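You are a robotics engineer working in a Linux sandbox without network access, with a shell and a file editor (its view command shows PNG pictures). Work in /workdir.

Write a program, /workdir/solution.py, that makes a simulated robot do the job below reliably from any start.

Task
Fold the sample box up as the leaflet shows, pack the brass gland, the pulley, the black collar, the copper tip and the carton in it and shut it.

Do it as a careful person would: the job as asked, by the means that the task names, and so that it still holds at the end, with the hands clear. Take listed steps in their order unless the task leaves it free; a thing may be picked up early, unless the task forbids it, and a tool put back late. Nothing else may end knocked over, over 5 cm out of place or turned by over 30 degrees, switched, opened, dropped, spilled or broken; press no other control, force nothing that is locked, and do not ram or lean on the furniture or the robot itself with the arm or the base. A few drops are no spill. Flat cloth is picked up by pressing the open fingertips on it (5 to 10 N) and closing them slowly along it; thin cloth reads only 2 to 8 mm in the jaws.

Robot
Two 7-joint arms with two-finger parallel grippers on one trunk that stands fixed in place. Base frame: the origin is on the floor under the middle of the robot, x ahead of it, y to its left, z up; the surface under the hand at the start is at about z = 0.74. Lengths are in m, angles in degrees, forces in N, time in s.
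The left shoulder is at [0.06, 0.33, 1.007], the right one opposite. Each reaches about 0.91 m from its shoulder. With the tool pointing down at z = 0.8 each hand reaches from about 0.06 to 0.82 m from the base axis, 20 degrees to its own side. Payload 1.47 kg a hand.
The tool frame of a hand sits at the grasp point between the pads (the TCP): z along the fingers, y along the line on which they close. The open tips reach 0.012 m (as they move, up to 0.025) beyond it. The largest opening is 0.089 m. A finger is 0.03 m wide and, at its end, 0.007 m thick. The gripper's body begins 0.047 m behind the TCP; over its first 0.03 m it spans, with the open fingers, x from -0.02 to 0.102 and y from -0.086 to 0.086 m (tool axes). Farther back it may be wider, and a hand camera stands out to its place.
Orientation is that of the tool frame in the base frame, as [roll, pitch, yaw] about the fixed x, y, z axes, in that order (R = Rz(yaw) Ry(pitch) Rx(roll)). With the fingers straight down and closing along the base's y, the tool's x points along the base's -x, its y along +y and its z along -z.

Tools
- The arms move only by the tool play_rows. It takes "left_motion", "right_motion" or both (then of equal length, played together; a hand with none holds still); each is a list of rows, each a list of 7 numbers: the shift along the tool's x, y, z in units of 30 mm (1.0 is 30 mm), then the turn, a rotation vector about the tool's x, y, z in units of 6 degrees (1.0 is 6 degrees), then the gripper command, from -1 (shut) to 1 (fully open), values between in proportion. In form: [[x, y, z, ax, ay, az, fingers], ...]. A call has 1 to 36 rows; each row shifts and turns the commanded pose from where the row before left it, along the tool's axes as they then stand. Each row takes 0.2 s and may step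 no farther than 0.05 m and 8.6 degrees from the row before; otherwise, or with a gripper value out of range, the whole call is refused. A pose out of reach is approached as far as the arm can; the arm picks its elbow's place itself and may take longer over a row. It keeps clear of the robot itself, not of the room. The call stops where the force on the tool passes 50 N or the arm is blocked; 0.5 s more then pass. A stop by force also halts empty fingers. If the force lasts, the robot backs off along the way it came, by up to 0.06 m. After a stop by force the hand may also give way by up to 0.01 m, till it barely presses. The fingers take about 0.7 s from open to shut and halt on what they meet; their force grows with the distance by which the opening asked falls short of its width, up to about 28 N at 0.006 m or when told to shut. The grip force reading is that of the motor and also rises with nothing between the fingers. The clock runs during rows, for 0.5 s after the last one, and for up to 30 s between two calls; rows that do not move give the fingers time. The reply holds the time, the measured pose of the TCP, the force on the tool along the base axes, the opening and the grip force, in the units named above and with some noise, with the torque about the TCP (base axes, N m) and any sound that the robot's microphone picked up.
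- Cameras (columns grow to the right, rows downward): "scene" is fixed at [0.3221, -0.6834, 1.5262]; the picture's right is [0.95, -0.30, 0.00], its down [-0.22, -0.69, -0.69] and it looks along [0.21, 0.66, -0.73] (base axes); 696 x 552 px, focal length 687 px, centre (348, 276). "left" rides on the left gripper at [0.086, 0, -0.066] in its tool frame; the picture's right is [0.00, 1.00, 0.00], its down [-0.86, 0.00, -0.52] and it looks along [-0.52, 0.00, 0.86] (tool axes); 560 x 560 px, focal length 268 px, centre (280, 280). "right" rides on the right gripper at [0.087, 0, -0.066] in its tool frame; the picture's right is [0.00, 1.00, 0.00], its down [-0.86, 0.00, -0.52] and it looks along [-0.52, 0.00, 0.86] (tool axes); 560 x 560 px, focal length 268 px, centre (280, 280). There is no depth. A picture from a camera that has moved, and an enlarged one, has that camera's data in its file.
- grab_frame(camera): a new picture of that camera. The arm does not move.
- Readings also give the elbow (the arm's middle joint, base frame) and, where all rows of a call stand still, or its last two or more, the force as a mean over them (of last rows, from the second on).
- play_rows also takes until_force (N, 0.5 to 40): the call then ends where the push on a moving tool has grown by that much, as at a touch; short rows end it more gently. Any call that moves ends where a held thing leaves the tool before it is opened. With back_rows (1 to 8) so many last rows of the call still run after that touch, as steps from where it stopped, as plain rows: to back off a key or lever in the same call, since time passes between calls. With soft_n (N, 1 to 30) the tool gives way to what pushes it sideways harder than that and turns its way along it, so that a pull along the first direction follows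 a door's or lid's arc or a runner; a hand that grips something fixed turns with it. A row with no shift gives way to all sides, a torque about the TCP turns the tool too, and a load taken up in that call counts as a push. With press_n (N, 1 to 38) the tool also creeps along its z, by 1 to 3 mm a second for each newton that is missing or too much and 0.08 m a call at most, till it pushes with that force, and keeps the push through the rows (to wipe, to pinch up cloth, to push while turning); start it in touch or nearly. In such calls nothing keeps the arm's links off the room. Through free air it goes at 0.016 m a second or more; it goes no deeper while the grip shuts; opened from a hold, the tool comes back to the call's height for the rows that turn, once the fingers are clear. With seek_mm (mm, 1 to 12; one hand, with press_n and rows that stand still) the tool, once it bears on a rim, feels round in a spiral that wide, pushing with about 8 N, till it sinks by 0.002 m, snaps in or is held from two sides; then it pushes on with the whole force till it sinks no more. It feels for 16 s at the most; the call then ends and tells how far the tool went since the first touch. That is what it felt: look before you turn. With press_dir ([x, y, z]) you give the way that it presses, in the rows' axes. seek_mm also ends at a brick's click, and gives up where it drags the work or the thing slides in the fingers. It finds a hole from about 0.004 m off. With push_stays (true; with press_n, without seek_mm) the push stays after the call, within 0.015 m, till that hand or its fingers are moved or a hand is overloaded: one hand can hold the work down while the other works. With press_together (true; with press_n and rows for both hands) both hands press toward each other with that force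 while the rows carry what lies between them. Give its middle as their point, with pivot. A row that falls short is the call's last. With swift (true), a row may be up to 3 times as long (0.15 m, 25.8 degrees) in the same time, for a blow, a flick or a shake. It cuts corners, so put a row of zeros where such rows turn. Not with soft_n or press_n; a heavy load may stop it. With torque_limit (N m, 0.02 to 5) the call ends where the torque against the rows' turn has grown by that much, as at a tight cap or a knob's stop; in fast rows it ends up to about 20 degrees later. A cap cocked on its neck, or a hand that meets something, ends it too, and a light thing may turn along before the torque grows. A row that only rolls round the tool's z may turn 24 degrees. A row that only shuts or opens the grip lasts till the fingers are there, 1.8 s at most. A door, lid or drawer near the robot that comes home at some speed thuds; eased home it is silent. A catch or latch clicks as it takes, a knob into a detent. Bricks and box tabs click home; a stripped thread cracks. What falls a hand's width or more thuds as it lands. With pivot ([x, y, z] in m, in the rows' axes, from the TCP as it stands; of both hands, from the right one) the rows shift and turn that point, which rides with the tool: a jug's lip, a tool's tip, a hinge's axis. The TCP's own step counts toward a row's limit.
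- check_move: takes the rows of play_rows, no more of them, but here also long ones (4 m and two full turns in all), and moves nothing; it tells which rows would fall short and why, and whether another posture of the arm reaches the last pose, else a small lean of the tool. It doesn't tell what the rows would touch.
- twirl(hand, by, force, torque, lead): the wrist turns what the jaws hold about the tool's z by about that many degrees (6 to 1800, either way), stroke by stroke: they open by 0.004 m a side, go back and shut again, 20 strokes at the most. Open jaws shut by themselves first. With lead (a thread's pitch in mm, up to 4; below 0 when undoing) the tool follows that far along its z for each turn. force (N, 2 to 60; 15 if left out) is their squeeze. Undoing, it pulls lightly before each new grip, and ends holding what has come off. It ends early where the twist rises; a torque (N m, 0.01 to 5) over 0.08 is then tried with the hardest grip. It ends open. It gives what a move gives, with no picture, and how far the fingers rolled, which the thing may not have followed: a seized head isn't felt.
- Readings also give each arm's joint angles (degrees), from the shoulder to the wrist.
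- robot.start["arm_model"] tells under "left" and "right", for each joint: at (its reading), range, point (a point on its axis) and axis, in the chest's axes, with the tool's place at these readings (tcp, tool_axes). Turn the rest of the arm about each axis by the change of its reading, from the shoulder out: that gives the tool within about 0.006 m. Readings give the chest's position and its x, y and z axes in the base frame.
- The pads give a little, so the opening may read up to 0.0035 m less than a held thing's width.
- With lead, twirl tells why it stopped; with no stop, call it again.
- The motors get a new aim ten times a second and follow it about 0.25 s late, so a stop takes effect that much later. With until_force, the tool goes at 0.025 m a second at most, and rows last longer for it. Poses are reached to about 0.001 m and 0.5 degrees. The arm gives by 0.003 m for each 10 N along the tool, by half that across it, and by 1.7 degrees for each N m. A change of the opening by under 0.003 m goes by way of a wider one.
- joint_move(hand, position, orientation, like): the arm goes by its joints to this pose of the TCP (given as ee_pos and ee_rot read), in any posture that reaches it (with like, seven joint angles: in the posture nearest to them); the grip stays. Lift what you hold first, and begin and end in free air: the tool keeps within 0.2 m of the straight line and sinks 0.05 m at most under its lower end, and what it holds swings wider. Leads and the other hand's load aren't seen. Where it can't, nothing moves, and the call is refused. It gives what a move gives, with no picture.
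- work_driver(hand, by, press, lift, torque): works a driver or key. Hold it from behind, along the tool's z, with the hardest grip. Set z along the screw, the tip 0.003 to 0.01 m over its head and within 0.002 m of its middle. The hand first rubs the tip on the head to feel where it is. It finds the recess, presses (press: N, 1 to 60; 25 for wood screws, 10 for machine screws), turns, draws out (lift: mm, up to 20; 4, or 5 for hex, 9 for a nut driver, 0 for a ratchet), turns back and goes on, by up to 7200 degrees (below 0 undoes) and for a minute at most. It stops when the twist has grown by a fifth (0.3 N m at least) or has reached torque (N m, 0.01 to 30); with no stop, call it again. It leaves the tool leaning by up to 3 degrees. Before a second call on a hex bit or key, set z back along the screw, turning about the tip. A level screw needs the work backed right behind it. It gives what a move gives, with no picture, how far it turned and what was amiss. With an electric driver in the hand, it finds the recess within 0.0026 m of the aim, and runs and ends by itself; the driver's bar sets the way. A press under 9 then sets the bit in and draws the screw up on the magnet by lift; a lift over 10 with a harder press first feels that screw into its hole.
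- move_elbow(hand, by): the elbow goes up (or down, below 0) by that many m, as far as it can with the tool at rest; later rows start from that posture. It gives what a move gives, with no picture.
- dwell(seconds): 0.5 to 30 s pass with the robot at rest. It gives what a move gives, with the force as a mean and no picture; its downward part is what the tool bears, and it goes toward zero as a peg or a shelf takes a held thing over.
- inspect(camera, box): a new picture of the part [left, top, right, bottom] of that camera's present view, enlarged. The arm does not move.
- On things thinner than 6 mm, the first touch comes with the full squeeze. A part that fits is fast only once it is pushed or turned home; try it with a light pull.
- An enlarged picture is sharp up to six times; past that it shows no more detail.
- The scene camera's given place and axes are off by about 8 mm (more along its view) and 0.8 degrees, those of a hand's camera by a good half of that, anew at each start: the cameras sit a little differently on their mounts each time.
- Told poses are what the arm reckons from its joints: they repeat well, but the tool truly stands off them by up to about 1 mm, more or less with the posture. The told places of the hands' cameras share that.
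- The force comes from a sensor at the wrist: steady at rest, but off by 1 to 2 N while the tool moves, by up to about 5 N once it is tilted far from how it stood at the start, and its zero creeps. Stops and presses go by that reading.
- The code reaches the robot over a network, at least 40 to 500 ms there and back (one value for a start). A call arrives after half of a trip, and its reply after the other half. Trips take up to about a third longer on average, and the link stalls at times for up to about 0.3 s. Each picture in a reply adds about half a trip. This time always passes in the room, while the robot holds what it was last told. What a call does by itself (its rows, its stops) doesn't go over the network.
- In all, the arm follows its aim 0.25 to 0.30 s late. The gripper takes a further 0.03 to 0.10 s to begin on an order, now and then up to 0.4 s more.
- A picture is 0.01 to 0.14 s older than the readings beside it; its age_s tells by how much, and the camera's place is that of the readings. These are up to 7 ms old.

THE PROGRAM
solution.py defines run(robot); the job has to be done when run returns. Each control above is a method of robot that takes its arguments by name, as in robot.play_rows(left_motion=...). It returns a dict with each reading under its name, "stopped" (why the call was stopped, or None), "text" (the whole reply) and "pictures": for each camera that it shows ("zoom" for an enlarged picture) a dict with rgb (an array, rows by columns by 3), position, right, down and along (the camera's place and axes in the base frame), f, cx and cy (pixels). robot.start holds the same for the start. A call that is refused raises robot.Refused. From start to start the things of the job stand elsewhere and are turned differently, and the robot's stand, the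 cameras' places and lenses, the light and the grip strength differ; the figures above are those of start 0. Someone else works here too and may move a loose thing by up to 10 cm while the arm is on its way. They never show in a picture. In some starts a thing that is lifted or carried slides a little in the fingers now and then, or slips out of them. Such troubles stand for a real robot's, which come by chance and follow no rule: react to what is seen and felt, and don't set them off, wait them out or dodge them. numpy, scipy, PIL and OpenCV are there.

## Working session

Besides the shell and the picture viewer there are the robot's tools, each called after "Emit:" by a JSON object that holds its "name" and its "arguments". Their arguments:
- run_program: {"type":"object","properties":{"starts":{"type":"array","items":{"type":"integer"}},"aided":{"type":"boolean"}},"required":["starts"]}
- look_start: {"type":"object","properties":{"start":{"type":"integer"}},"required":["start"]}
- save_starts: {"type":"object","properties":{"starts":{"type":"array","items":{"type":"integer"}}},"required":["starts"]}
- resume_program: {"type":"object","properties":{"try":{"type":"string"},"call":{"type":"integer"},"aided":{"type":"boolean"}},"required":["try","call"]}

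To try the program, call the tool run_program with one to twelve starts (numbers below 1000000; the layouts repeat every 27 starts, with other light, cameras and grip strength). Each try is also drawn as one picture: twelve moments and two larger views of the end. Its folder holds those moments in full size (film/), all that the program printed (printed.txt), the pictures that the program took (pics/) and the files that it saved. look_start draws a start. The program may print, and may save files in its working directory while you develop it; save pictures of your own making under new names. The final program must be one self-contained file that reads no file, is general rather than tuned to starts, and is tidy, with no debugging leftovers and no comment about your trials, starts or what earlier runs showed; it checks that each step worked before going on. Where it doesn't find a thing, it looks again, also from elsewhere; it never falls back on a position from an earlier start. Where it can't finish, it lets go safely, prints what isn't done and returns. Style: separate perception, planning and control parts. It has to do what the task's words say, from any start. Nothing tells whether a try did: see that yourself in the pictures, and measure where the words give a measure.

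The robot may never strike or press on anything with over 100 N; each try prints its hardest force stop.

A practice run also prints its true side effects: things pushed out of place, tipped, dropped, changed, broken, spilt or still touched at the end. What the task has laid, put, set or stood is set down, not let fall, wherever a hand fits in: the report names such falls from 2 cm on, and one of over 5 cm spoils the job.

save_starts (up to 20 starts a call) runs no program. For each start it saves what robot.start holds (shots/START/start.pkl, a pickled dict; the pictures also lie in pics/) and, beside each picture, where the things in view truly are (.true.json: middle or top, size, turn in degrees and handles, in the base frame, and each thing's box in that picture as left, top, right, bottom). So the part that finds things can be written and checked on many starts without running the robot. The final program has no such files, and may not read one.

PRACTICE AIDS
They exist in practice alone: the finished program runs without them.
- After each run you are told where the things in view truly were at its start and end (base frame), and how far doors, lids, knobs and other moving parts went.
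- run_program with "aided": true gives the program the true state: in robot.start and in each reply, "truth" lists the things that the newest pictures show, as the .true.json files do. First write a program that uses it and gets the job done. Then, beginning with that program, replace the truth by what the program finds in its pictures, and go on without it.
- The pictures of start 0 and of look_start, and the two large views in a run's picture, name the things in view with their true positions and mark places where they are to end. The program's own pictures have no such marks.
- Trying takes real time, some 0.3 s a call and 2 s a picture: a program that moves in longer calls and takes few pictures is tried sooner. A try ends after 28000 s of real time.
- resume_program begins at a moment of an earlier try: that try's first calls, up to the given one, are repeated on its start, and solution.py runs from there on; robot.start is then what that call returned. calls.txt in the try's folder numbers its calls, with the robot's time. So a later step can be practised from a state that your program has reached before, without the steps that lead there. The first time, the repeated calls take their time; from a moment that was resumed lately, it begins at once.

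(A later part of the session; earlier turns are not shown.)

Emit:
{"name": "run_program", "arguments": {"starts": [20,21,22,23,24,25,26,65,66,98]}}

```text
start 20: the program ran to its end; ended at 834 s after 453 calls; force stops 0; side effects: none; picture: runs/102_start20/film.png
truly, at the start (base frame, m): sample box middle [0.46, 0.094, 0.741], turned -61.0 degrees; brass gland middle [0.471, 0.378, 0.753], turned 68.0 degrees; sample box inside top [0.461, 0.095, 0.743], turned -61.0 degrees; pulley middle [0.315, 0.247, 0.75], turned -7.0 degrees; black collar middle [0.52, 0.296, 0.749], turned -111.0 degrees; copper tip middle [0.392, -0.175, 0.755], turned 2.0 degrees; carton middle [0.347, -0.244, 0.751], turned -57.0 degrees; sample box right front ear middle [0.429, -0.047, 0.741], turned to -0.0 degrees (shut 90.0, open 0.0); sample box right side middle [0.512, -0.002, 0.741], turned to 0.0 degrees (shut 90.0, open 0.0); sample box left side middle [0.407, 0.19, 0.741], turned to 0.0 degrees (shut 90.0, open 0.0); sample box left back ear middle [0.487, 0.233, 0.741], turned to 0.0 degrees (shut 90.0, open 0.0); sample box wall top middle [0.357, 0.037, 0.741], turned to -0.0 degrees (shut 90.0, open 0.0); sample box front wall middle [0.379, 0.05, 0.741], turned to -0.0 degrees (shut 90.0, open 0.0); sample box inner wall middle [0.334, 0.025, 0.741], turned to 0.0 degrees (shut 90.0, open 0.0); sample box left front ear middle [0.325, 0.144, 0.741], turned to -0.0 degrees (shut 90.0, open 0.0); sample box right back ear middle [0.592, 0.042, 0.741], turned to 0.0 degrees (shut 90.0, open 0.0)
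truly, at the end (base frame, m): sample box left side middle [0.369, 0.256, 0.764], turned to 89.9 degrees (shut 90.0, open 0.0); sample box left lid wing middle [0.374, 0.252, 0.767], turned to 88.6 degrees (shut 90.0, open 0.0); sample box wall top middle [0.304, 0.169, 0.787], turned to 83.4 degrees (shut 90.0, open 0.0); sample box lid middle [0.377, 0.17, 0.784], turned to 95.0 degrees (shut 90.0, open 0.0); sample box inner wall middle [0.308, 0.169, 0.765], turned to 95.8 degrees (shut 90.0, open 0.0); sample box front wall middle [0.301, 0.169, 0.764], turned to 89.4 degrees (shut 90.0, open 0.0); sample box back wall middle [0.44, 0.17, 0.764], turned to 87.3 degrees (shut 90.0, open 0.0); sample box right side middle [0.37, 0.083, 0.764], turned to 89.6 degrees (shut 90.0, open 0.0); leaflet middle [0.7, -0.291, 0.873], turned -75.0 degrees
truly, parts that move: sample box right front ear turns from 90 (shut) to 0 (open) degrees: -0 at the start, -24 to 172 on the way, 89.6 at the end; sample box right side turns from 90 (shut) to 0 (open) degrees: 0 at the start, 0 to 145.6 on the way, 89.6 at the end; sample box left side turns from 90 (shut) to 0 (open) degrees: 0 at the start, -0.1 to 145.5 on the way, 89.9 at the end; sample box left back ear turns from 90 (shut) to 0 (open) degrees: 0 at the start, -23.7 to 172 on the way, 89.4 at the end; sample box wall top turns from 90 (shut) to 0 (open) degrees: -0 at the start, -0 to 86.4 on the way, 83.4 at the end; sample box front wall turns from 90 (shut) to 0 (open) degrees: -0 at the start, -0.2 to 90.7 on the way, 89.4 at the end; sample box inner wall turns from 90 (shut) to 0 (open) degrees: 0 at the start, 0 to 122.9 on the way, 95.8 at the end; sample box left front ear turns from 90 (shut) to 0 (open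) degrees: -0 at the start, -23.7 to 172 on the way, 89.6 at the end
The box is packed and shut.

start 21: the program ran to its end; ended at 881 s after 494 calls; force stops 0; side effects: none; picture: runs/102_start21/film.png
truly, at the start (base frame, m): sample box middle [0.374, 0.108, 0.741], turned -114.0 degrees; brass gland middle [0.588, 0.232, 0.753], turned -80.0 degrees; sample box inside top [0.376, 0.107, 0.743], turned -114.0 degrees; pulley middle [0.307, 0.31, 0.75], turned -35.0 degrees; black collar middle [0.384, 0.278, 0.749], turned -109.0 degrees; copper tip middle [0.458, -0.208, 0.755], turned -133.0 degrees; carton middle [0.411, -0.132, 0.751], turned -159.0 degrees; sample box right lid wing middle [0.498, -0.057, 0.741], turned to 0.0 degrees (shut 90.0, open 0.0); sample box right back ear middle [0.412, -0.029, 0.741], turned to 0.0 degrees (shut 90.0, open 0.0); sample box lid middle [0.537, 0.034, 0.741], turned to -0.0 degrees (shut 90.0, open 0.0); sample box back wall middle [0.458, 0.07, 0.741], turned to -0.0 degrees (shut 90.0, open 0.0); sample box right side middle [0.329, 0.008, 0.741], turned to 0.0 degrees (shut 90.0, open 0.0); sample box lid flap middle [0.611, 0.0, 0.741], turned to 0.0 degrees (shut 90.0, open 0.0); sample box left lid wing middle [0.58, 0.123, 0.741], turned to 0.0 degrees (shut 90.0, open 0.0); sample box left back ear middle [0.502, 0.169, 0.741], turned to 0.0 degrees (shut 90.0, open 0.0); sample box right front ear middle [0.243, 0.048, 0.741], turned to -0.0 degrees (shut 90.0, open 0.0)
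truly, at the end (base frame, m): sample box middle [0.371, 0.1, 0.741], turned -90.0 degrees; sample box inside top [0.373, 0.1, 0.743], turned -90.0 degrees; sample box left side middle [0.371, 0.186, 0.764], turned to 89.8 degrees (shut 90.0, open 0.0); sample box left lid wing middle [0.376, 0.182, 0.766], turned to 88.4 degrees (shut 90.0, open 0.0); sample box wall top middle [0.305, 0.1, 0.787], turned to 82.9 degrees (shut 90.0, open 0.0); sample box lid middle [0.378, 0.1, 0.783], turned to 95.5 degrees (shut 90.0, open 0.0); sample box inner wall middle [0.309, 0.1, 0.765], turned to 96.1 degrees (shut 90.0, open 0.0); sample box front wall middle [0.302, 0.1, 0.764], turned to 89.4 degrees (shut 90.0, open 0.0); sample box lid flap middle [0.313, 0.1, 0.762], turned to 84.1 degrees (shut 90.0, open 0.0); sample box back wall middle [0.441, 0.1, 0.764], turned to 87.4 degrees (shut 90.0, open 0.0); sample box right lid wing middle [0.376, 0.017, 0.766], turned to 88.3 degrees (shut 90.0, open 0.0); sample box right side middle [0.371, 0.013, 0.764], turned to 89.7 degrees (shut 90.0, open 0.0); leaflet middle [0.763, -0.357, 0.873], turned -100.0 degrees
truly, parts that move: sample box right lid wing turns from 90 (shut) to 0 (open) degrees: 0 at the start, 0 to 172 on the way, 88.3 at the end; sample box right back ear turns from 90 (shut) to 0 (open) degrees: 0 at the start, -23.3 to 172 on the way, 89.4 at the end; sample box lid turns from 90 (shut) to 0 (open) degrees: -0 at the start, -0.3 to 95.5 on the way, 95.5 at the end; sample box back wall turns from 90 (shut) to 0 (open) degrees: -0 at the start, -0.5 to 90.6 on the way, 87.4 at the end; sample box right side turns from 90 (shut) to 0 (open) degrees: 0 at the start, 0 to 145.3 on the way, 89.7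 at the end; sample box lid flap turns from 90 (shut) to 0 (open) degrees: 0 at the start, 0 to 105.5 on the way, 84.1 at the end; sample box left lid wing turns from 90 (shut) to 0 (open) degrees: 0 at the start, 0 to 172 on the way, 88.4 at the end; sample box left back ear turns from 90 (shut) to 0 (open) degrees: 0 at the start, -24.3 to 172 on the way, 89.4 at the end
make room to fold: something is in the way of the black collar
pack the pulley: the pulley left the fingers
The box is packed and shut.

start 22: the program ran to its end; ended at 1162 s after 554 calls; force stops 0; side effects: none; picture: runs/102_start22/film.png
truly, at the start (base frame, m): sample box middle [0.528, -0.121, 0.741], turned -102.0 degrees; brass gland middle [0.421, 0.077, 0.753], turned -97.0 degrees; sample box inside top [0.529, -0.121, 0.743], turned -102.0 degrees; pulley middle [0.647, 0.125, 0.75], turned -114.0 degrees; black collar middle [0.482, 0.089, 0.749], turned 19.0 degrees; copper tip middle [0.329, -0.311, 0.755], turned 137.0 degrees; carton middle [0.548, -0.294, 0.751], turned -49.0 degrees; sample box left front ear middle [0.458, 0.005, 0.741], turned to -0.0 degrees (shut 90.0, open 0.0); sample box left side middle [0.551, -0.014, 0.741], turned to 0.0 degrees (shut 90.0, open 0.0); sample box right front ear middle [0.413, -0.208, 0.741], turned to -0.0 degrees (shut 90.0, open 0.0); sample box right side middle [0.505, -0.228, 0.741], turned to 0.0 degrees (shut 90.0, open 0.0); sample box wall top middle [0.413, -0.096, 0.741], turned to -0.0 degrees (shut 90.0, open 0.0); sample box inner wall middle [0.388, -0.091, 0.741], turned to 0.0 degrees (shut 90.0, open 0.0); sample box front wall middle [0.438, -0.102, 0.741], turned to -0.0 degrees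 (shut 90.0, open 0.0); sample box left back ear middle [0.64, -0.033, 0.741], turned to 0.0 degrees (shut 90.0, open 0.0); sample box right back ear middle [0.594, -0.246, 0.741], turned to 0.0 degrees (shut 90.0, open 0.0)
truly, at the end (base frame, m): sample box inside top [0.362, 0.001, 0.743], turned -90.0 degrees; sample box left side middle [0.361, 0.087, 0.764], turned to 90.5 degrees (shut 90.0, open 0.0); sample box right side middle [0.359, -0.086, 0.764], turned to 90.0 degrees (shut 90.0, open 0.0); sample box left lid wing middle [0.366, 0.083, 0.766], turned to 90.2 degrees (shut 90.0, open 0.0); sample box right lid wing middle [0.364, -0.081, 0.766], turned to 89.4 degrees (shut 90.0, open 0.0); sample box wall top middle [0.294, 0.001, 0.787], turned to 84.1 degrees (shut 90.0, open 0.0); sample box lid middle [0.367, 0.001, 0.783], turned to 95.6 degrees (shut 90.0, open 0.0); sample box inner wall middle [0.298, 0.001, 0.765], turned to 95.0 degrees (shut 90.0, open 0.0); sample box lid flap middle [0.302, 0.001, 0.762], turned to 84.0 degrees (shut 90.0, open 0.0); sample box front wall middle [0.291, 0.001, 0.764], turned to 89.4 degrees (shut 90.0, open 0.0); sample box back wall middle [0.43, 0.0, 0.764], turned to 87.4 degrees (shut 90.0, open 0.0)
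truly, parts that move: sample box left front ear turns from 90 (shut) to 0 (open) degrees: -0 at the start, -24.3 to 172 on the way, 89.6 at the end; sample box left side turns from 90 (shut) to 0 (open) degrees: 0 at the start, -0.1 to 145.7 on the way, 90.5 at the end; sample box right front ear turns from 90 (shut) to 0 (open) degrees: -0 at the start, -23.6 to 172 on the way, 89.6 at the end; sample box right side turns from 90 (shut) to 0 (open) degrees: 0 at the start, 0 to 145.4 on the way, 90 at the end; sample box wall top turns from 90 (shut) to 0 (open) degrees: -0 at the start, -0 to 87.2 on the way, 84.1 at the end; sample box inner wall turns from 90 (shut) to 0 (open) degrees: 0 at the start, 0 to 127.7 on the way, 95 at the end; sample box front wall turns from 90 (shut) to 0 (open) degrees: -0 at the start, -0.2 to 90.8 on the way, 89.4 at the end; sample box left back ear turns from 90 (shut) to 0 (open) degrees: 0 at the start, -24.3 to 172 on the way, 89.4 at the end
make room to fold: the pulley left the fingers
pack the copper tip: the copper tip left the fingers
The box is packed and shut.

start 23: the program ran to its end; ended at 886 s after 464 calls; force stops 0; side effects: none; picture: runs/102_start23/film.png
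truly, at the start (base frame, m): sample box middle [0.427, 0.049, 0.741], turned -85.0 degrees; brass gland middle [0.462, 0.221, 0.753], turned 151.0 degrees; sample box inside top [0.429, 0.049, 0.743], turned -85.0 degrees; pulley middle [0.614, 0.413, 0.75], turned 28.0 degrees; black collar middle [0.469, 0.287, 0.749], turned 161.0 degrees; copper tip middle [0.501, -0.152, 0.755], turned -5.0 degrees; carton middle [0.424, -0.178, 0.751], turned -61.0 degrees; sample box right side middle [0.437, -0.059, 0.741], turned to 0.0 degrees (shut 90.0, open 0.0); sample box right front ear middle [0.343, -0.067, 0.741], turned to -0.0 degrees (shut 90.0, open 0.0); sample box front wall middle [0.336, 0.041, 0.741], turned to -0.0 degrees (shut 90.0, open 0.0); sample box wall top middle [0.31, 0.039, 0.741], turned to -0.0 degrees (shut 90.0, open 0.0); sample box inner wall middle [0.285, 0.037, 0.741], turned to -0.0 degrees (shut 90.0, open 0.0); sample box right back ear middle [0.527, -0.051, 0.741], turned to 0.0 degrees (shut 90.0, open 0.0); sample box back wall middle [0.519, 0.057, 0.741], turned to -0.0 degrees (shut 90.0, open 0.0); sample box left side middle [0.418, 0.158, 0.741], turned to 0.0 degrees (shut 90.0, open 0.0); sample box left front ear middle [0.324, 0.15, 0.741], turned to -0.0 degrees (shut 90.0, open 0.0)
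truly, at the end (base frame, m): sample box inside top [0.372, 0.169, 0.743], turned -90.0 degrees; sample box left side middle [0.37, 0.255, 0.764], turned to 90.1 degrees (shut 90.0, open 0.0); sample box left lid wing middle [0.375, 0.251, 0.767], turned to 88.9 degrees (shut 90.0, open 0.0); sample box wall top middle [0.304, 0.168, 0.787], turned to 84.2 degrees (shut 90.0, open 0.0); sample box lid middle [0.378, 0.169, 0.784], turned to 95.1 degrees (shut 90.0, open 0.0); sample box inner wall middle [0.308, 0.168, 0.765], turned to 95.0 degrees (shut 90.0, open 0.0); sample box lid flap middle [0.313, 0.168, 0.763], turned to 84.4 degrees (shut 90.0, open 0.0); sample box front wall middle [0.301, 0.168, 0.764], turned to 89.4 degrees (shut 90.0, open 0.0); sample box back wall middle [0.441, 0.169, 0.764], turned to 87.3 degrees (shut 90.0, open 0.0); sample box right lid wing middle [0.376, 0.086, 0.767], turned to 88.5 degrees (shut 90.0, open 0.0); sample box right side middle [0.371, 0.082, 0.764], turned to 89.9 degrees (shut 90.0, open 0.0); leaflet middle [0.738, -0.297, 0.873], turned -82.0 degrees
truly, parts that move: sample box right side turns from 90 (shut) to 0 (open) degrees: 0 at the start, 0 to 145.5 on the way, 89.9 at the end; sample box right front ear turns from 90 (shut) to 0 (open) degrees: -0 at the start, -23.7 to 172 on the way, 89.6 at the end; sample box front wall turns from 90 (shut) to 0 (open) degrees: -0 at the start, -0.2 to 90.7 on the way, 89.4 at the end; sample box wall top turns from 90 (shut) to 0 (open) degrees: -0 at the start, -0 to 87.2 on the way, 84.2 at the end; sample box inner wall turns from 90 (shut) to 0 (open) degrees: -0 at the start, -0 to 126 on the way, 95 at the end; sample box right back ear turns from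 90 (shut) to 0 (open) degrees: 0 at the start, -23.7 to 172 on the way, 89.4 at the end; sample box back wall turns from 90 (shut) to 0 (open) degrees: -0 at the start, -0.4 to 90.7 on the way, 87.3 at the end; sample box left side turns from 90 (shut) to 0 (open) degrees: 0 at the start, -0.1 to 146.1 on the way, 90.1 at the end
The box is packed and shut.

start 24: the program ran to its end; ended at 1273 s after 667 calls; force stops 0; side effects: none; picture: runs/102_start24/film.png
truly, at the start (base frame, m): sample box middle [0.479, 0.084, 0.741], turned -94.0 degrees; brass gland middle [0.559, 0.3, 0.753], turned -44.0 degrees; sample box inside top [0.48, 0.084, 0.743], turned -94.0 degrees; pulley middle [0.472, 0.294, 0.75], turned -71.0 degrees; black collar middle [0.707, 0.25, 0.749], turned -16.0 degrees; copper tip middle [0.561, -0.126, 0.755], turned -62.0 degrees; carton middle [0.431, -0.266, 0.751], turned 39.0 degrees; sample box right side middle [0.472, -0.025, 0.741], turned to 0.0 degrees (shut 90.0, open 0.0); sample box right front ear middle [0.378, -0.019, 0.741], turned to -0.0 degrees (shut 90.0, open 0.0); sample box right back ear middle [0.563, -0.03, 0.741], turned to 0.0 degrees (shut 90.0, open 0.0); sample box left front ear middle [0.392, 0.199, 0.741], turned to -0.0 degrees (shut 90.0, open 0.0); sample box left side middle [0.486, 0.193, 0.741], turned to 0.0 degrees (shut 90.0, open 0.0); sample box front wall middle [0.387, 0.09, 0.741], turned to -0.0 degrees (shut 90.0, open 0.0); sample box wall top middle [0.361, 0.092, 0.741], turned to -0.0 degrees (shut 90.0, open 0.0); sample box inner wall middle [0.336, 0.093, 0.741], turned to -0.0 degrees (shut 90.0, open 0.0); sample box right lid wing middle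 [0.653, -0.026, 0.741], turned to 0.0 degrees (shut 90.0, open 0.0)
truly, at the end (base frame, m): sample box middle [0.408, 0.081, 0.741], turned -90.0 degrees; brass gland middle [0.432, 0.121, 0.778], turned -1.0 degrees; sample box inside top [0.409, 0.081, 0.743], turned -90.0 degrees; pulley middle [0.379, 0.062, 0.753], turned -77.0 degrees; black collar middle [0.406, 0.027, 0.752], turned -92.0 degrees; copper tip middle [0.561, -0.126, 0.755], turned -62.0 degrees; carton middle [0.433, 0.111, 0.754], turned -27.0 degrees; sample box left side middle [0.408, 0.168, 0.764], turned to 89.7 degrees (shut 90.0, open 0.0); sample box left back ear middle [0.473, 0.142, 0.764], turned to 92.4 degrees (shut 90.0, open 0.0); sample box wall top middle [0.342, 0.082, 0.787], turned to 81.6 degrees (shut 90.0, open 0.0); sample box left lid wing middle [0.57, 0.162, 0.807], turned to 90.5 degrees (shut 90.0, open 0.0); sample box inner wall middle [0.345, 0.082, 0.765], turned to 97.4 degrees (shut 90.0, open 0.0); sample box front wall middle [0.338, 0.082, 0.764], turned to 89.4 degrees (shut 90.0, open 0.0); sample box back wall middle [0.497, 0.081, 0.752], turned to 26.9 degrees (shut 90.0, open 0.0); sample box lid middle [0.574, 0.081, 0.79], turned to -0.5 degrees (shut 90.0, open 0.0); sample box right side middle [0.407, -0.005, 0.764], turned to 89.8 degrees (shut 90.0, open 0.0)
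truly, parts that move: sample box right side turns from 90 (shut) to 0 (open) degrees: 0 at the start, 0 to 145.8 on the way, 89.8 at the end; sample box right front ear turns from 90 (shut) to 0 (open) degrees: -0 at the start, -24.6 to 172 on the way, 89.6 at the end; sample box right back ear turns from 90 (shut) to 0 (open) degrees: 0 at the start, -24.5 to 172 on the way, 92.5 at the end; sample box left front ear turns from 90 (shut) to 0 (open) degrees: -0 at the start, -24.3 to 172 on the way, 89.6 at the end; sample box left side turns from 90 (shut) to 0 (open) degrees: 0 at the start, 0 to 145.8 on the way, 89.7 at the end; sample box front wall turns from 90 (shut) to 0 (open) degrees: -0 at the start, -0.2 to 90.7 on the way, 89.4 at the end; sample box wall top turns from 90 (shut) to 0 (open) degrees: -0 at the start, -0 to 85.9 on the way, 81.6 at the end; sample box inner wall turns from 90 (shut) to 0 (open) degrees: -0 at the start, -0 to 127 on the way, 97.4 at the end
pack the brass gland: the brass gland left the fingers
pack the brass gland: the brass gland left the fingers
pack the brass gland: the brass gland is not found
pack the brass gland: the brass gland is not found
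pack the brass gland: the brass gland is not found
pack the brass gland: the brass gland is not found
pack the brass gland: the brass gland is not found
Not done: pack the brass gland; pack the copper tip; shut the lid

start 25: the program ran to its end; ended at 937 s after 458 calls; force stops 0; side effects: none; picture: runs/102_start25/film.png
truly, at the start (base frame, m): sample box middle [0.507, 0.029, 0.741], turned -74.0 degrees; brass gland middle [0.596, 0.378, 0.753], turned 12.0 degrees; sample box inside top [0.509, 0.029, 0.743], turned -74.0 degrees; pulley middle [0.466, 0.364, 0.75], turned -18.0 degrees; black collar middle [0.51, 0.197, 0.749], turned 59.0 degrees; copper tip middle [0.607, -0.204, 0.755], turned 66.0 degrees; carton middle [0.43, -0.337, 0.751], turned -23.0 degrees; sample box left side middle [0.477, 0.134, 0.741], turned to 0.0 degrees (shut 90.0, open 0.0); sample box left back ear middle [0.565, 0.159, 0.741], turned to 0.0 degrees (shut 90.0, open 0.0); sample box left front ear middle [0.386, 0.107, 0.741], turned to -0.0 degrees (shut 90.0, open 0.0); sample box right front ear middle [0.447, -0.102, 0.741], turned to -0.0 degrees (shut 90.0, open 0.0); sample box left lid wing middle [0.654, 0.174, 0.741], turned to 0.0 degrees (shut 90.0, open 0.0); sample box right side middle [0.538, -0.076, 0.741], turned to 0.0 degrees (shut 90.0, open 0.0); sample box back wall middle [0.595, 0.054, 0.741], turned to -0.0 degrees (shut 90.0, open 0.0); sample box wall top middle [0.394, -0.004, 0.741], turned to -0.0 degrees (shut 90.0, open 0.0); sample box inner wall middle [0.37, -0.011, 0.741], turned to 0.0 degrees (shut 90.0, open 0.0)
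truly, at the end (base frame, m): sample box left side middle [0.373, 0.117, 0.764], turned to 90.6 degrees (shut 90.0, open 0.0); sample box left lid wing middle [0.378, 0.113, 0.766], turned to 89.8 degrees (shut 90.0, open 0.0); sample box right side middle [0.372, -0.056, 0.764], turned to 89.7 degrees (shut 90.0, open 0.0); sample box wall top middle [0.307, 0.031, 0.787], turned to 83.1 degrees (shut 90.0, open 0.0); sample box lid middle [0.38, 0.03, 0.783], turned to 95.6 degrees (shut 90.0, open 0.0); sample box inner wall middle [0.311, 0.031, 0.765], turned to 95.9 degrees (shut 90.0, open 0.0); sample box front wall middle [0.303, 0.031, 0.764], turned to 89.4 degrees (shut 90.0, open 0.0); sample box back wall middle [0.443, 0.03, 0.764], turned to 87.4 degrees (shut 90.0, open 0.0)
truly, parts that move: sample box left side turns from 90 (shut) to 0 (open) degrees: 0 at the start, -0.1 to 145.4 on the way, 90.6 at the end; sample box left back ear turns from 90 (shut) to 0 (open) degrees: 0 at the start, -23.7 to 172 on the way, 89.4 at the end; sample box left front ear turns from 90 (shut) to 0 (open) degrees: -0 at the start, -23.7 to 172 on the way, 89.6 at the end; sample box right front ear turns from 90 (shut) to 0 (open) degrees: -0 at the start, -23.1 to 172 on the way, 89.6 at the end; sample box left lid wing turns from 90 (shut) to 0 (open) degrees: 0 at the start, 0 to 172 on the way, 89.8 at the end; sample box right side turns from 90 (shut) to 0 (open) degrees: 0 at the start, 0 to 145.3 on the way, 89.7 at the end; sample box back wall turns from 90 (shut) to 0 (open) degrees: -0 at the start, -0.3 to 90.7 on the way, 87.4 at the end; sample box wall top turns from 90 (shut) to 0 (open) degrees: -0 at the start, -0 to 86 on the way, 83.1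 at the end
The box is packed and shut.

start 26: the program ran to its end; ended at 1147 s after 592 calls; force stops 0; side effects: none; picture: runs/102_start26/film.png
truly, at the start (base frame, m): sample box middle [0.543, -0.082, 0.741], turned -69.0 degrees; brass gland middle [0.575, 0.136, 0.753], turned -2.0 degrees; sample box inside top [0.544, -0.081, 0.743], turned -69.0 degrees; pulley middle [0.639, 0.248, 0.75], turned -28.0 degrees; black collar middle [0.672, 0.139, 0.749], turned 113.0 degrees; copper tip middle [0.51, -0.294, 0.755], turned -1.0 degrees; carton middle [0.702, -0.254, 0.751], turned -69.0 degrees; sample box left side middle [0.503, 0.02, 0.741], turned to 0.0 degrees (shut 90.0, open 0.0); sample box inner wall middle [0.409, -0.133, 0.741], turned to -0.0 degrees (shut 90.0, open 0.0); sample box wall top middle [0.433, -0.124, 0.741], turned to -0.0 degrees (shut 90.0, open 0.0); sample box left front ear middle [0.416, -0.014, 0.741], turned to -0.0 degrees (shut 90.0, open 0.0); sample box front wall middle [0.457, -0.115, 0.741], turned to -0.0 degrees (shut 90.0, open 0.0); sample box left back ear middle [0.589, 0.053, 0.741], turned to 0.0 degrees (shut 90.0, open 0.0); sample box right front ear middle [0.494, -0.217, 0.741], turned to -0.0 degrees (shut 90.0, open 0.0); sample box left lid wing middle [0.676, 0.076, 0.741], turned to 0.0 degrees (shut 90.0, open 0.0); sample box right side middle [0.582, -0.184, 0.741], turned to 0.0 degrees (shut 90.0, open 0.0)
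truly, at the end (base frame, m): sample box middle [0.508, 0.08, 0.741], turned -90.0 degrees; brass gland middle [0.532, 0.05, 0.756], turned -2.0 degrees; sample box inside top [0.509, 0.08, 0.743], turned -90.0 degrees; pulley middle [0.478, 0.057, 0.753], turned -47.0 degrees; black collar middle [0.506, 0.025, 0.752], turned 23.0 degrees; copper tip middle [0.485, 0.115, 0.758], turned -4.0 degrees; carton middle [0.533, 0.109, 0.754], turned -27.0 degrees; sample box left lid wing middle [0.668, 0.162, 0.808], turned to 90.8 degrees (shut 90.0, open 0.0); sample box lid flap middle [0.733, 0.08, 0.839], turned to 53.2 degrees (shut 90.0, open 0.0); sample box right side middle [0.508, -0.007, 0.764], turned to 89.8 degrees (shut 90.0, open 0.0); sample box lid middle [0.674, 0.08, 0.792], turned to -0.5 degrees (shut 90.0, open 0.0); sample box left back ear middle [0.572, 0.141, 0.764], turned to 92.9 degrees (shut 90.0, open 0.0); sample box right back ear middle [0.572, 0.019, 0.764], turned to 92.7 degrees (shut 90.0, open 0.0); sample box right lid wing middle [0.668, -0.002, 0.808], turned to 90.5 degrees (shut 90.0, open 0.0); sample box back wall middle [0.597, 0.08, 0.752], turned to 27.7 degrees (shut 90.0, open 0.0); sample box wall top middle [0.442, 0.08, 0.787], turned to 82.0 degrees (shut 90.0, open 0.0)
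truly, parts that move: sample box left side turns from 90 (shut) to 0 (open) degrees: 0 at the start, 0 to 145.8 on the way, 89.8 at the end; sample box inner wall turns from 90 (shut) to 0 (open) degrees: -0 at the start, -0 to 125.7 on the way, 97 at the end; sample box wall top turns from 90 (shut) to 0 (open) degrees: -0 at the start, -0 to 86.1 on the way, 82 at the end; sample box left front ear turns from 90 (shut) to 0 (open) degrees: -0 at the start, -24.3 to 172 on the way, 89.6 at the end; sample box front wall turns from 90 (shut) to 0 (open) degrees: -0 at the start, -0.2 to 90.6 on the way, 89.4 at the end; sample box left back ear turns from 90 (shut) to 0 (open) degrees: 0 at the start, -24.3 to 172 on the way, 92.9 at the end; sample box right front ear turns from 90 (shut) to 0 (open) degrees: -0 at the start, -24.1 to 172 on the way, 89.6 at the end; sample box left lid wing turns from 90 (shut) to 0 (open) degrees: 0 at the start, 0 to 172 on the way, 90.8 at the end
fold the flap: the right hand does not reach a pose
fold the flap: the right hand does not reach a pose
shut the lid: the left hand does not reach a pose
while taking the hands clear: the left hand does not reach a pose
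shut the lid: the left hand does not reach a pose
while taking the hands clear: the left hand does not reach a pose
shut the lid: the left hand does not reach a pose
while taking the hands clear: the left hand does not reach a pose
shut the lid: the left hand does not reach a pose
while taking the hands clear: the left hand does not reach a pose
shut the lid: the left hand does not reach a pose
while taking the hands clear: the left hand does not reach a pose
shut the lid: the left hand does not reach a pose
while taking the hands clear: the left hand does not reach a pose
shut the lid: the left hand does not reach a pose
while taking the hands clear: the left hand does not reach a pose
take the hands clear: the left hand does not reach a pose
while taking the hands clear: the left hand does not reach a pose
take the hands clear: the left hand does not reach a pose
while taking the hands clear: the left hand does not reach a pose
take the hands clear: the left hand does not reach a pose
while taking the hands clear: the left hand does not reach a pose
take the hands clear: the left hand does not reach a pose
while taking the hands clear: the left hand does not reach a pose
take the hands clear: the left hand does not reach a pose
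while taking the hands clear: the left hand does not reach a pose
take the hands clear: the left hand does not reach a pose
while taking the hands clear: the left hand does not reach a pose
take the hands clear: the left hand does not reach a pose
while taking the hands clear: the left hand does not reach a pose
Not done: shut the lid

start 65: the program ran to its end; ended at 978 s after 474 calls; force stops 0; side effects: none; picture: runs/102_start65/film.png
truly, at the start (base frame, m): sample box middle [0.503, 0.021, 0.741], turned -101.0 degrees; brass gland middle [0.526, 0.219, 0.753], turned -54.0 degrees; sample box inside top [0.505, 0.021, 0.743], turned -101.0 degrees; pulley middle [0.592, 0.441, 0.75], turned -177.0 degrees; black collar middle [0.609, 0.279, 0.749], turned 46.0 degrees; copper tip middle [0.416, -0.266, 0.755], turned 46.0 degrees; carton middle [0.558, -0.275, 0.751], turned 36.0 degrees; sample box right side middle [0.483, -0.086, 0.741], turned to 0.0 degrees (shut 90.0, open 0.0); sample box right front ear middle [0.39, -0.069, 0.741], turned to -0.0 degrees (shut 90.0, open 0.0); sample box left front ear middle [0.43, 0.146, 0.741], turned to -0.0 degrees (shut 90.0, open 0.0); sample box right back ear middle [0.572, -0.103, 0.741], turned to 0.0 degrees (shut 90.0, open 0.0); sample box left side middle [0.523, 0.128, 0.741], turned to 0.0 degrees (shut 90.0, open 0.0); sample box front wall middle [0.413, 0.038, 0.741], turned to -0.0 degrees (shut 90.0, open 0.0); sample box wall top middle [0.387, 0.043, 0.741], turned to -0.0 degrees (shut 90.0, open 0.0); sample box inner wall middle [0.362, 0.047, 0.741], turned to 0.0 degrees (shut 90.0, open 0.0); sample box back wall middle [0.593, 0.004, 0.741], turned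 to -0.0 degrees (shut 90.0, open 0.0)
truly, at the end (base frame, m): sample box inside top [0.371, 0.02, 0.743], turned -90.0 degrees; sample box left side middle [0.369, 0.107, 0.764], turned to 90.3 degrees (shut 90.0, open 0.0); sample box left lid wing middle [0.374, 0.103, 0.767], turned to 89.3 degrees (shut 90.0, open 0.0); sample box right side middle [0.37, -0.066, 0.764], turned to 89.9 degrees (shut 90.0, open 0.0); sample box right lid wing middle [0.375, -0.062, 0.767], turned to 89.2 degrees (shut 90.0, open 0.0); sample box wall top middle [0.303, 0.02, 0.787], turned to 84.6 degrees (shut 90.0, open 0.0); sample box lid middle [0.377, 0.02, 0.784], turned to 95.1 degrees (shut 90.0, open 0.0); sample box inner wall middle [0.307, 0.02, 0.765], turned to 94.7 degrees (shut 90.0, open 0.0); sample box lid flap middle [0.312, 0.02, 0.763], turned to 84.2 degrees (shut 90.0, open 0.0); sample box front wall middle [0.3, 0.02, 0.764], turned to 89.4 degrees (shut 90.0, open 0.0); sample box back wall middle [0.44, 0.021, 0.764], turned to 87.3 degrees (shut 90.0, open 0.0)
truly, parts that move: sample box right side turns from 90 (shut) to 0 (open) degrees: 0 at the start, 0 to 145.4 on the way, 89.9 at the end; sample box right front ear turns from 90 (shut) to 0 (open) degrees: -0 at the start, -23.1 to 172 on the way, 89.6 at the end; sample box left front ear turns from 90 (shut) to 0 (open) degrees: -0 at the start, -24.9 to 172 on the way, 89.6 at the end; sample box right back ear turns from 90 (shut) to 0 (open) degrees: 0 at the start, -23 to 172 on the way, 89.4 at the end; sample box left side turns from 90 (shut) to 0 (open) degrees: 0 at the start, 0 to 145.9 on the way, 90.3 at the end; sample box front wall turns from 90 (shut) to 0 (open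) degrees: -0 at the start, -0.2 to 90.7 on the way, 89.4 at the end; sample box wall top turns from 90 (shut) to 0 (open) degrees: -0 at the start, -0 to 86.6 on the way, 84.6 at the end; sample box inner wall turns from 90 (shut) to 0 (open) degrees: 0 at the start, 0 to 125.7 on the way, 94.7 at the end
The box is packed and shut.

start 66: the program ran to its end; ended at 993 s after 510 calls; force stops 0; side effects: none; picture: runs/102_start66/film.png
truly, at the start (base frame, m): sample box middle [0.436, 0.088, 0.741], turned -83.0 degrees; brass gland middle [0.49, 0.272, 0.753], turned 50.0 degrees; sample box inside top [0.438, 0.088, 0.743], turned -83.0 degrees; pulley middle [0.32, 0.292, 0.75], turned -107.0 degrees; black collar middle [0.297, 0.221, 0.749], turned -157.0 degrees; copper tip middle [0.415, -0.13, 0.755], turned -26.0 degrees; carton middle [0.44, -0.298, 0.751], turned 91.0 degrees; sample box right side middle [0.449, -0.02, 0.741], turned to 0.0 degrees (shut 90.0, open 0.0); sample box right front ear middle [0.355, -0.031, 0.741], turned to -0.0 degrees (shut 90.0, open 0.0); sample box right back ear middle [0.539, -0.009, 0.741], turned to 0.0 degrees (shut 90.0, open 0.0); sample box front wall middle [0.345, 0.077, 0.741], turned to -0.0 degrees (shut 90.0, open 0.0); sample box right lid wing middle [0.628, 0.012, 0.741], turned to 0.0 degrees (shut 90.0, open 0.0); sample box wall top middle [0.319, 0.074, 0.741], turned to -0.0 degrees (shut 90.0, open 0.0); sample box back wall middle [0.527, 0.099, 0.741], turned to -0.0 degrees (shut 90.0, open 0.0); sample box inner wall middle [0.294, 0.071, 0.741], turned to 0.0 degrees (shut 90.0, open 0.0); sample box left front ear middle [0.329, 0.185, 0.741], turned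 to -0.0 degrees (shut 90.0, open 0.0)
truly, at the end (base frame, m): sample box left side middle [0.37, 0.236, 0.764], turned to 89.7 degrees (shut 90.0, open 0.0); sample box left lid wing middle [0.375, 0.231, 0.766], turned to 89.2 degrees (shut 90.0, open 0.0); sample box wall top middle [0.305, 0.149, 0.787], turned to 82.6 degrees (shut 90.0, open 0.0); sample box lid middle [0.378, 0.149, 0.783], turned to 95.6 degrees (shut 90.0, open 0.0); sample box inner wall middle [0.309, 0.149, 0.765], turned to 96.5 degrees (shut 90.0, open 0.0); sample box front wall middle [0.302, 0.148, 0.764], turned to 89.4 degrees (shut 90.0, open 0.0); sample box back wall middle [0.441, 0.15, 0.764], turned to 87.4 degrees (shut 90.0, open 0.0); sample box right side middle [0.372, 0.063, 0.764], turned to 89.7 degrees (shut 90.0, open 0.0); leaflet middle [0.741, -0.307, 0.873], turned -79.0 degrees
truly, parts that move: sample box right side turns from 90 (shut) to 0 (open) degrees: 0 at the start, 0 to 144.9 on the way, 89.7 at the end; sample box right front ear turns from 90 (shut) to 0 (open) degrees: -0 at the start, -22.1 to 172 on the way, 89.6 at the end; sample box right back ear turns from 90 (shut) to 0 (open) degrees: 0 at the start, -22 to 172 on the way, 89.4 at the end; sample box front wall turns from 90 (shut) to 0 (open) degrees: -0 at the start, -0.2 to 90.7 on the way, 89.4 at the end; sample box right lid wing turns from 90 (shut) to 0 (open) degrees: 0 at the start, 0 to 172 on the way, 89.2 at the end; sample box wall top turns from 90 (shut) to 0 (open) degrees: -0 at the start, -0 to 85.7 on the way, 82.6 at the end; sample box back wall turns from 90 (shut) to 0 (open) degrees: -0 at the start, -0.3 to 90.6 on the way, 87.4 at the end; sample box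 inner wall turns from 90 (shut) to 0 (open) degrees: 0 at the start, 0 to 126.7 on the way, 96.5 at the end
make room to fold: the black collar is not in the fingers
pack the black collar: the black collar left the fingers
The box is packed and shut.

start 98: the program ran to its end; ended at 1097 s after 513 calls; force stops 0; side effects: none; picture: runs/102_start98/film.png
truly, at the start (base frame, m): sample box middle [0.554, 0.112, 0.741], turned 85.0 degrees; brass gland middle [0.532, 0.376, 0.753], turned -179.0 degrees; sample box inside top [0.552, 0.113, 0.743], turned 85.0 degrees; pulley middle [0.519, 0.296, 0.75], turned 164.0 degrees; black collar middle [0.793, 0.331, 0.749], turned -133.0 degrees; copper tip middle [0.528, -0.158, 0.755], turned 169.0 degrees; carton middle [0.646, -0.045, 0.751], turned -166.0 degrees; sample box left back ear middle [0.454, 0.012, 0.741], turned to 0.0 degrees (shut 90.0, open 0.0); sample box left side middle [0.544, 0.004, 0.741], turned to -0.0 degrees (shut 90.0, open 0.0); sample box left lid wing middle [0.365, 0.03, 0.741], turned to 0.0 degrees (shut 90.0, open 0.0); sample box back wall middle [0.463, 0.121, 0.741], turned to -0.0 degrees (shut 90.0, open 0.0); sample box left front ear middle [0.638, -0.005, 0.741], turned to -0.0 degrees (shut 90.0, open 0.0); sample box right lid wing middle [0.383, 0.227, 0.741], turned to 0.0 degrees (shut 90.0, open 0.0); sample box lid middle [0.377, 0.128, 0.741], turned to -0.0 degrees (shut 90.0, open 0.0); sample box right back ear middle [0.473, 0.229, 0.741], turned to 0.0 degrees (shut 90.0, open 0.0); sample box front wall middle [0.646, 0.104, 0.741], turned to -0.0 degrees (shut 90.0, open 0.0)
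truly, at the end (base frame, m): sample box inside top [0.458, 0.078, 0.743], turned -90.0 degrees; sample box left side middle [0.457, 0.165, 0.764], turned to 89.6 degrees (shut 90.0, open 0.0); sample box left lid wing middle [0.462, 0.16, 0.767], turned to 89.3 degrees (shut 90.0, open 0.0); sample box wall top middle [0.391, 0.079, 0.787], turned to 80.9 degrees (shut 90.0, open 0.0); sample box front wall middle [0.387, 0.079, 0.764], turned to 89.4 degrees (shut 90.0, open 0.0); sample box inner wall middle [0.394, 0.079, 0.765], turned to 98.2 degrees (shut 90.0, open 0.0); sample box lid flap middle [0.399, 0.079, 0.763], turned to 84.5 degrees (shut 90.0, open 0.0); sample box lid middle [0.464, 0.078, 0.784], turned to 94.9 degrees (shut 90.0, open 0.0); sample box back wall middle [0.527, 0.078, 0.764], turned to 87.3 degrees (shut 90.0, open 0.0); sample box right side middle [0.456, -0.008, 0.764], turned to 89.9 degrees (shut 90.0, open 0.0)
truly, parts that move: sample box left back ear turns from 90 (shut) to 0 (open) degrees: 0 at the start, -24.5 to 172 on the way, 89.4 at the end; sample box left side turns from 90 (shut) to 0 (open) degrees: -0 at the start, -0 to 145.8 on the way, 89.6 at the end; sample box left lid wing turns from 90 (shut) to 0 (open) degrees: 0 at the start, 0 to 172 on the way, 89.3 at the end; sample box back wall turns from 90 (shut) to 0 (open) degrees: -0 at the start, -0.4 to 90.7 on the way, 87.3 at the end; sample box left front ear turns from 90 (shut) to 0 (open) degrees: -0 at the start, -24.5 to 172 on the way, 89.6 at the end; sample box right lid wing turns from 90 (shut) to 0 (open) degrees: 0 at the start, 0 to 172 on the way, 89.2 at the end; sample box lid turns from 90 (shut) to 0 (open) degrees: -0 at the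 start, -0.3 to 94.9 on the way, 94.9 at the end; sample box right back ear turns from 90 (shut) to 0 (open) degrees: 0 at the start, -24.7 to 172 on the way, 89.4 at the end
The box is packed and shut.
```

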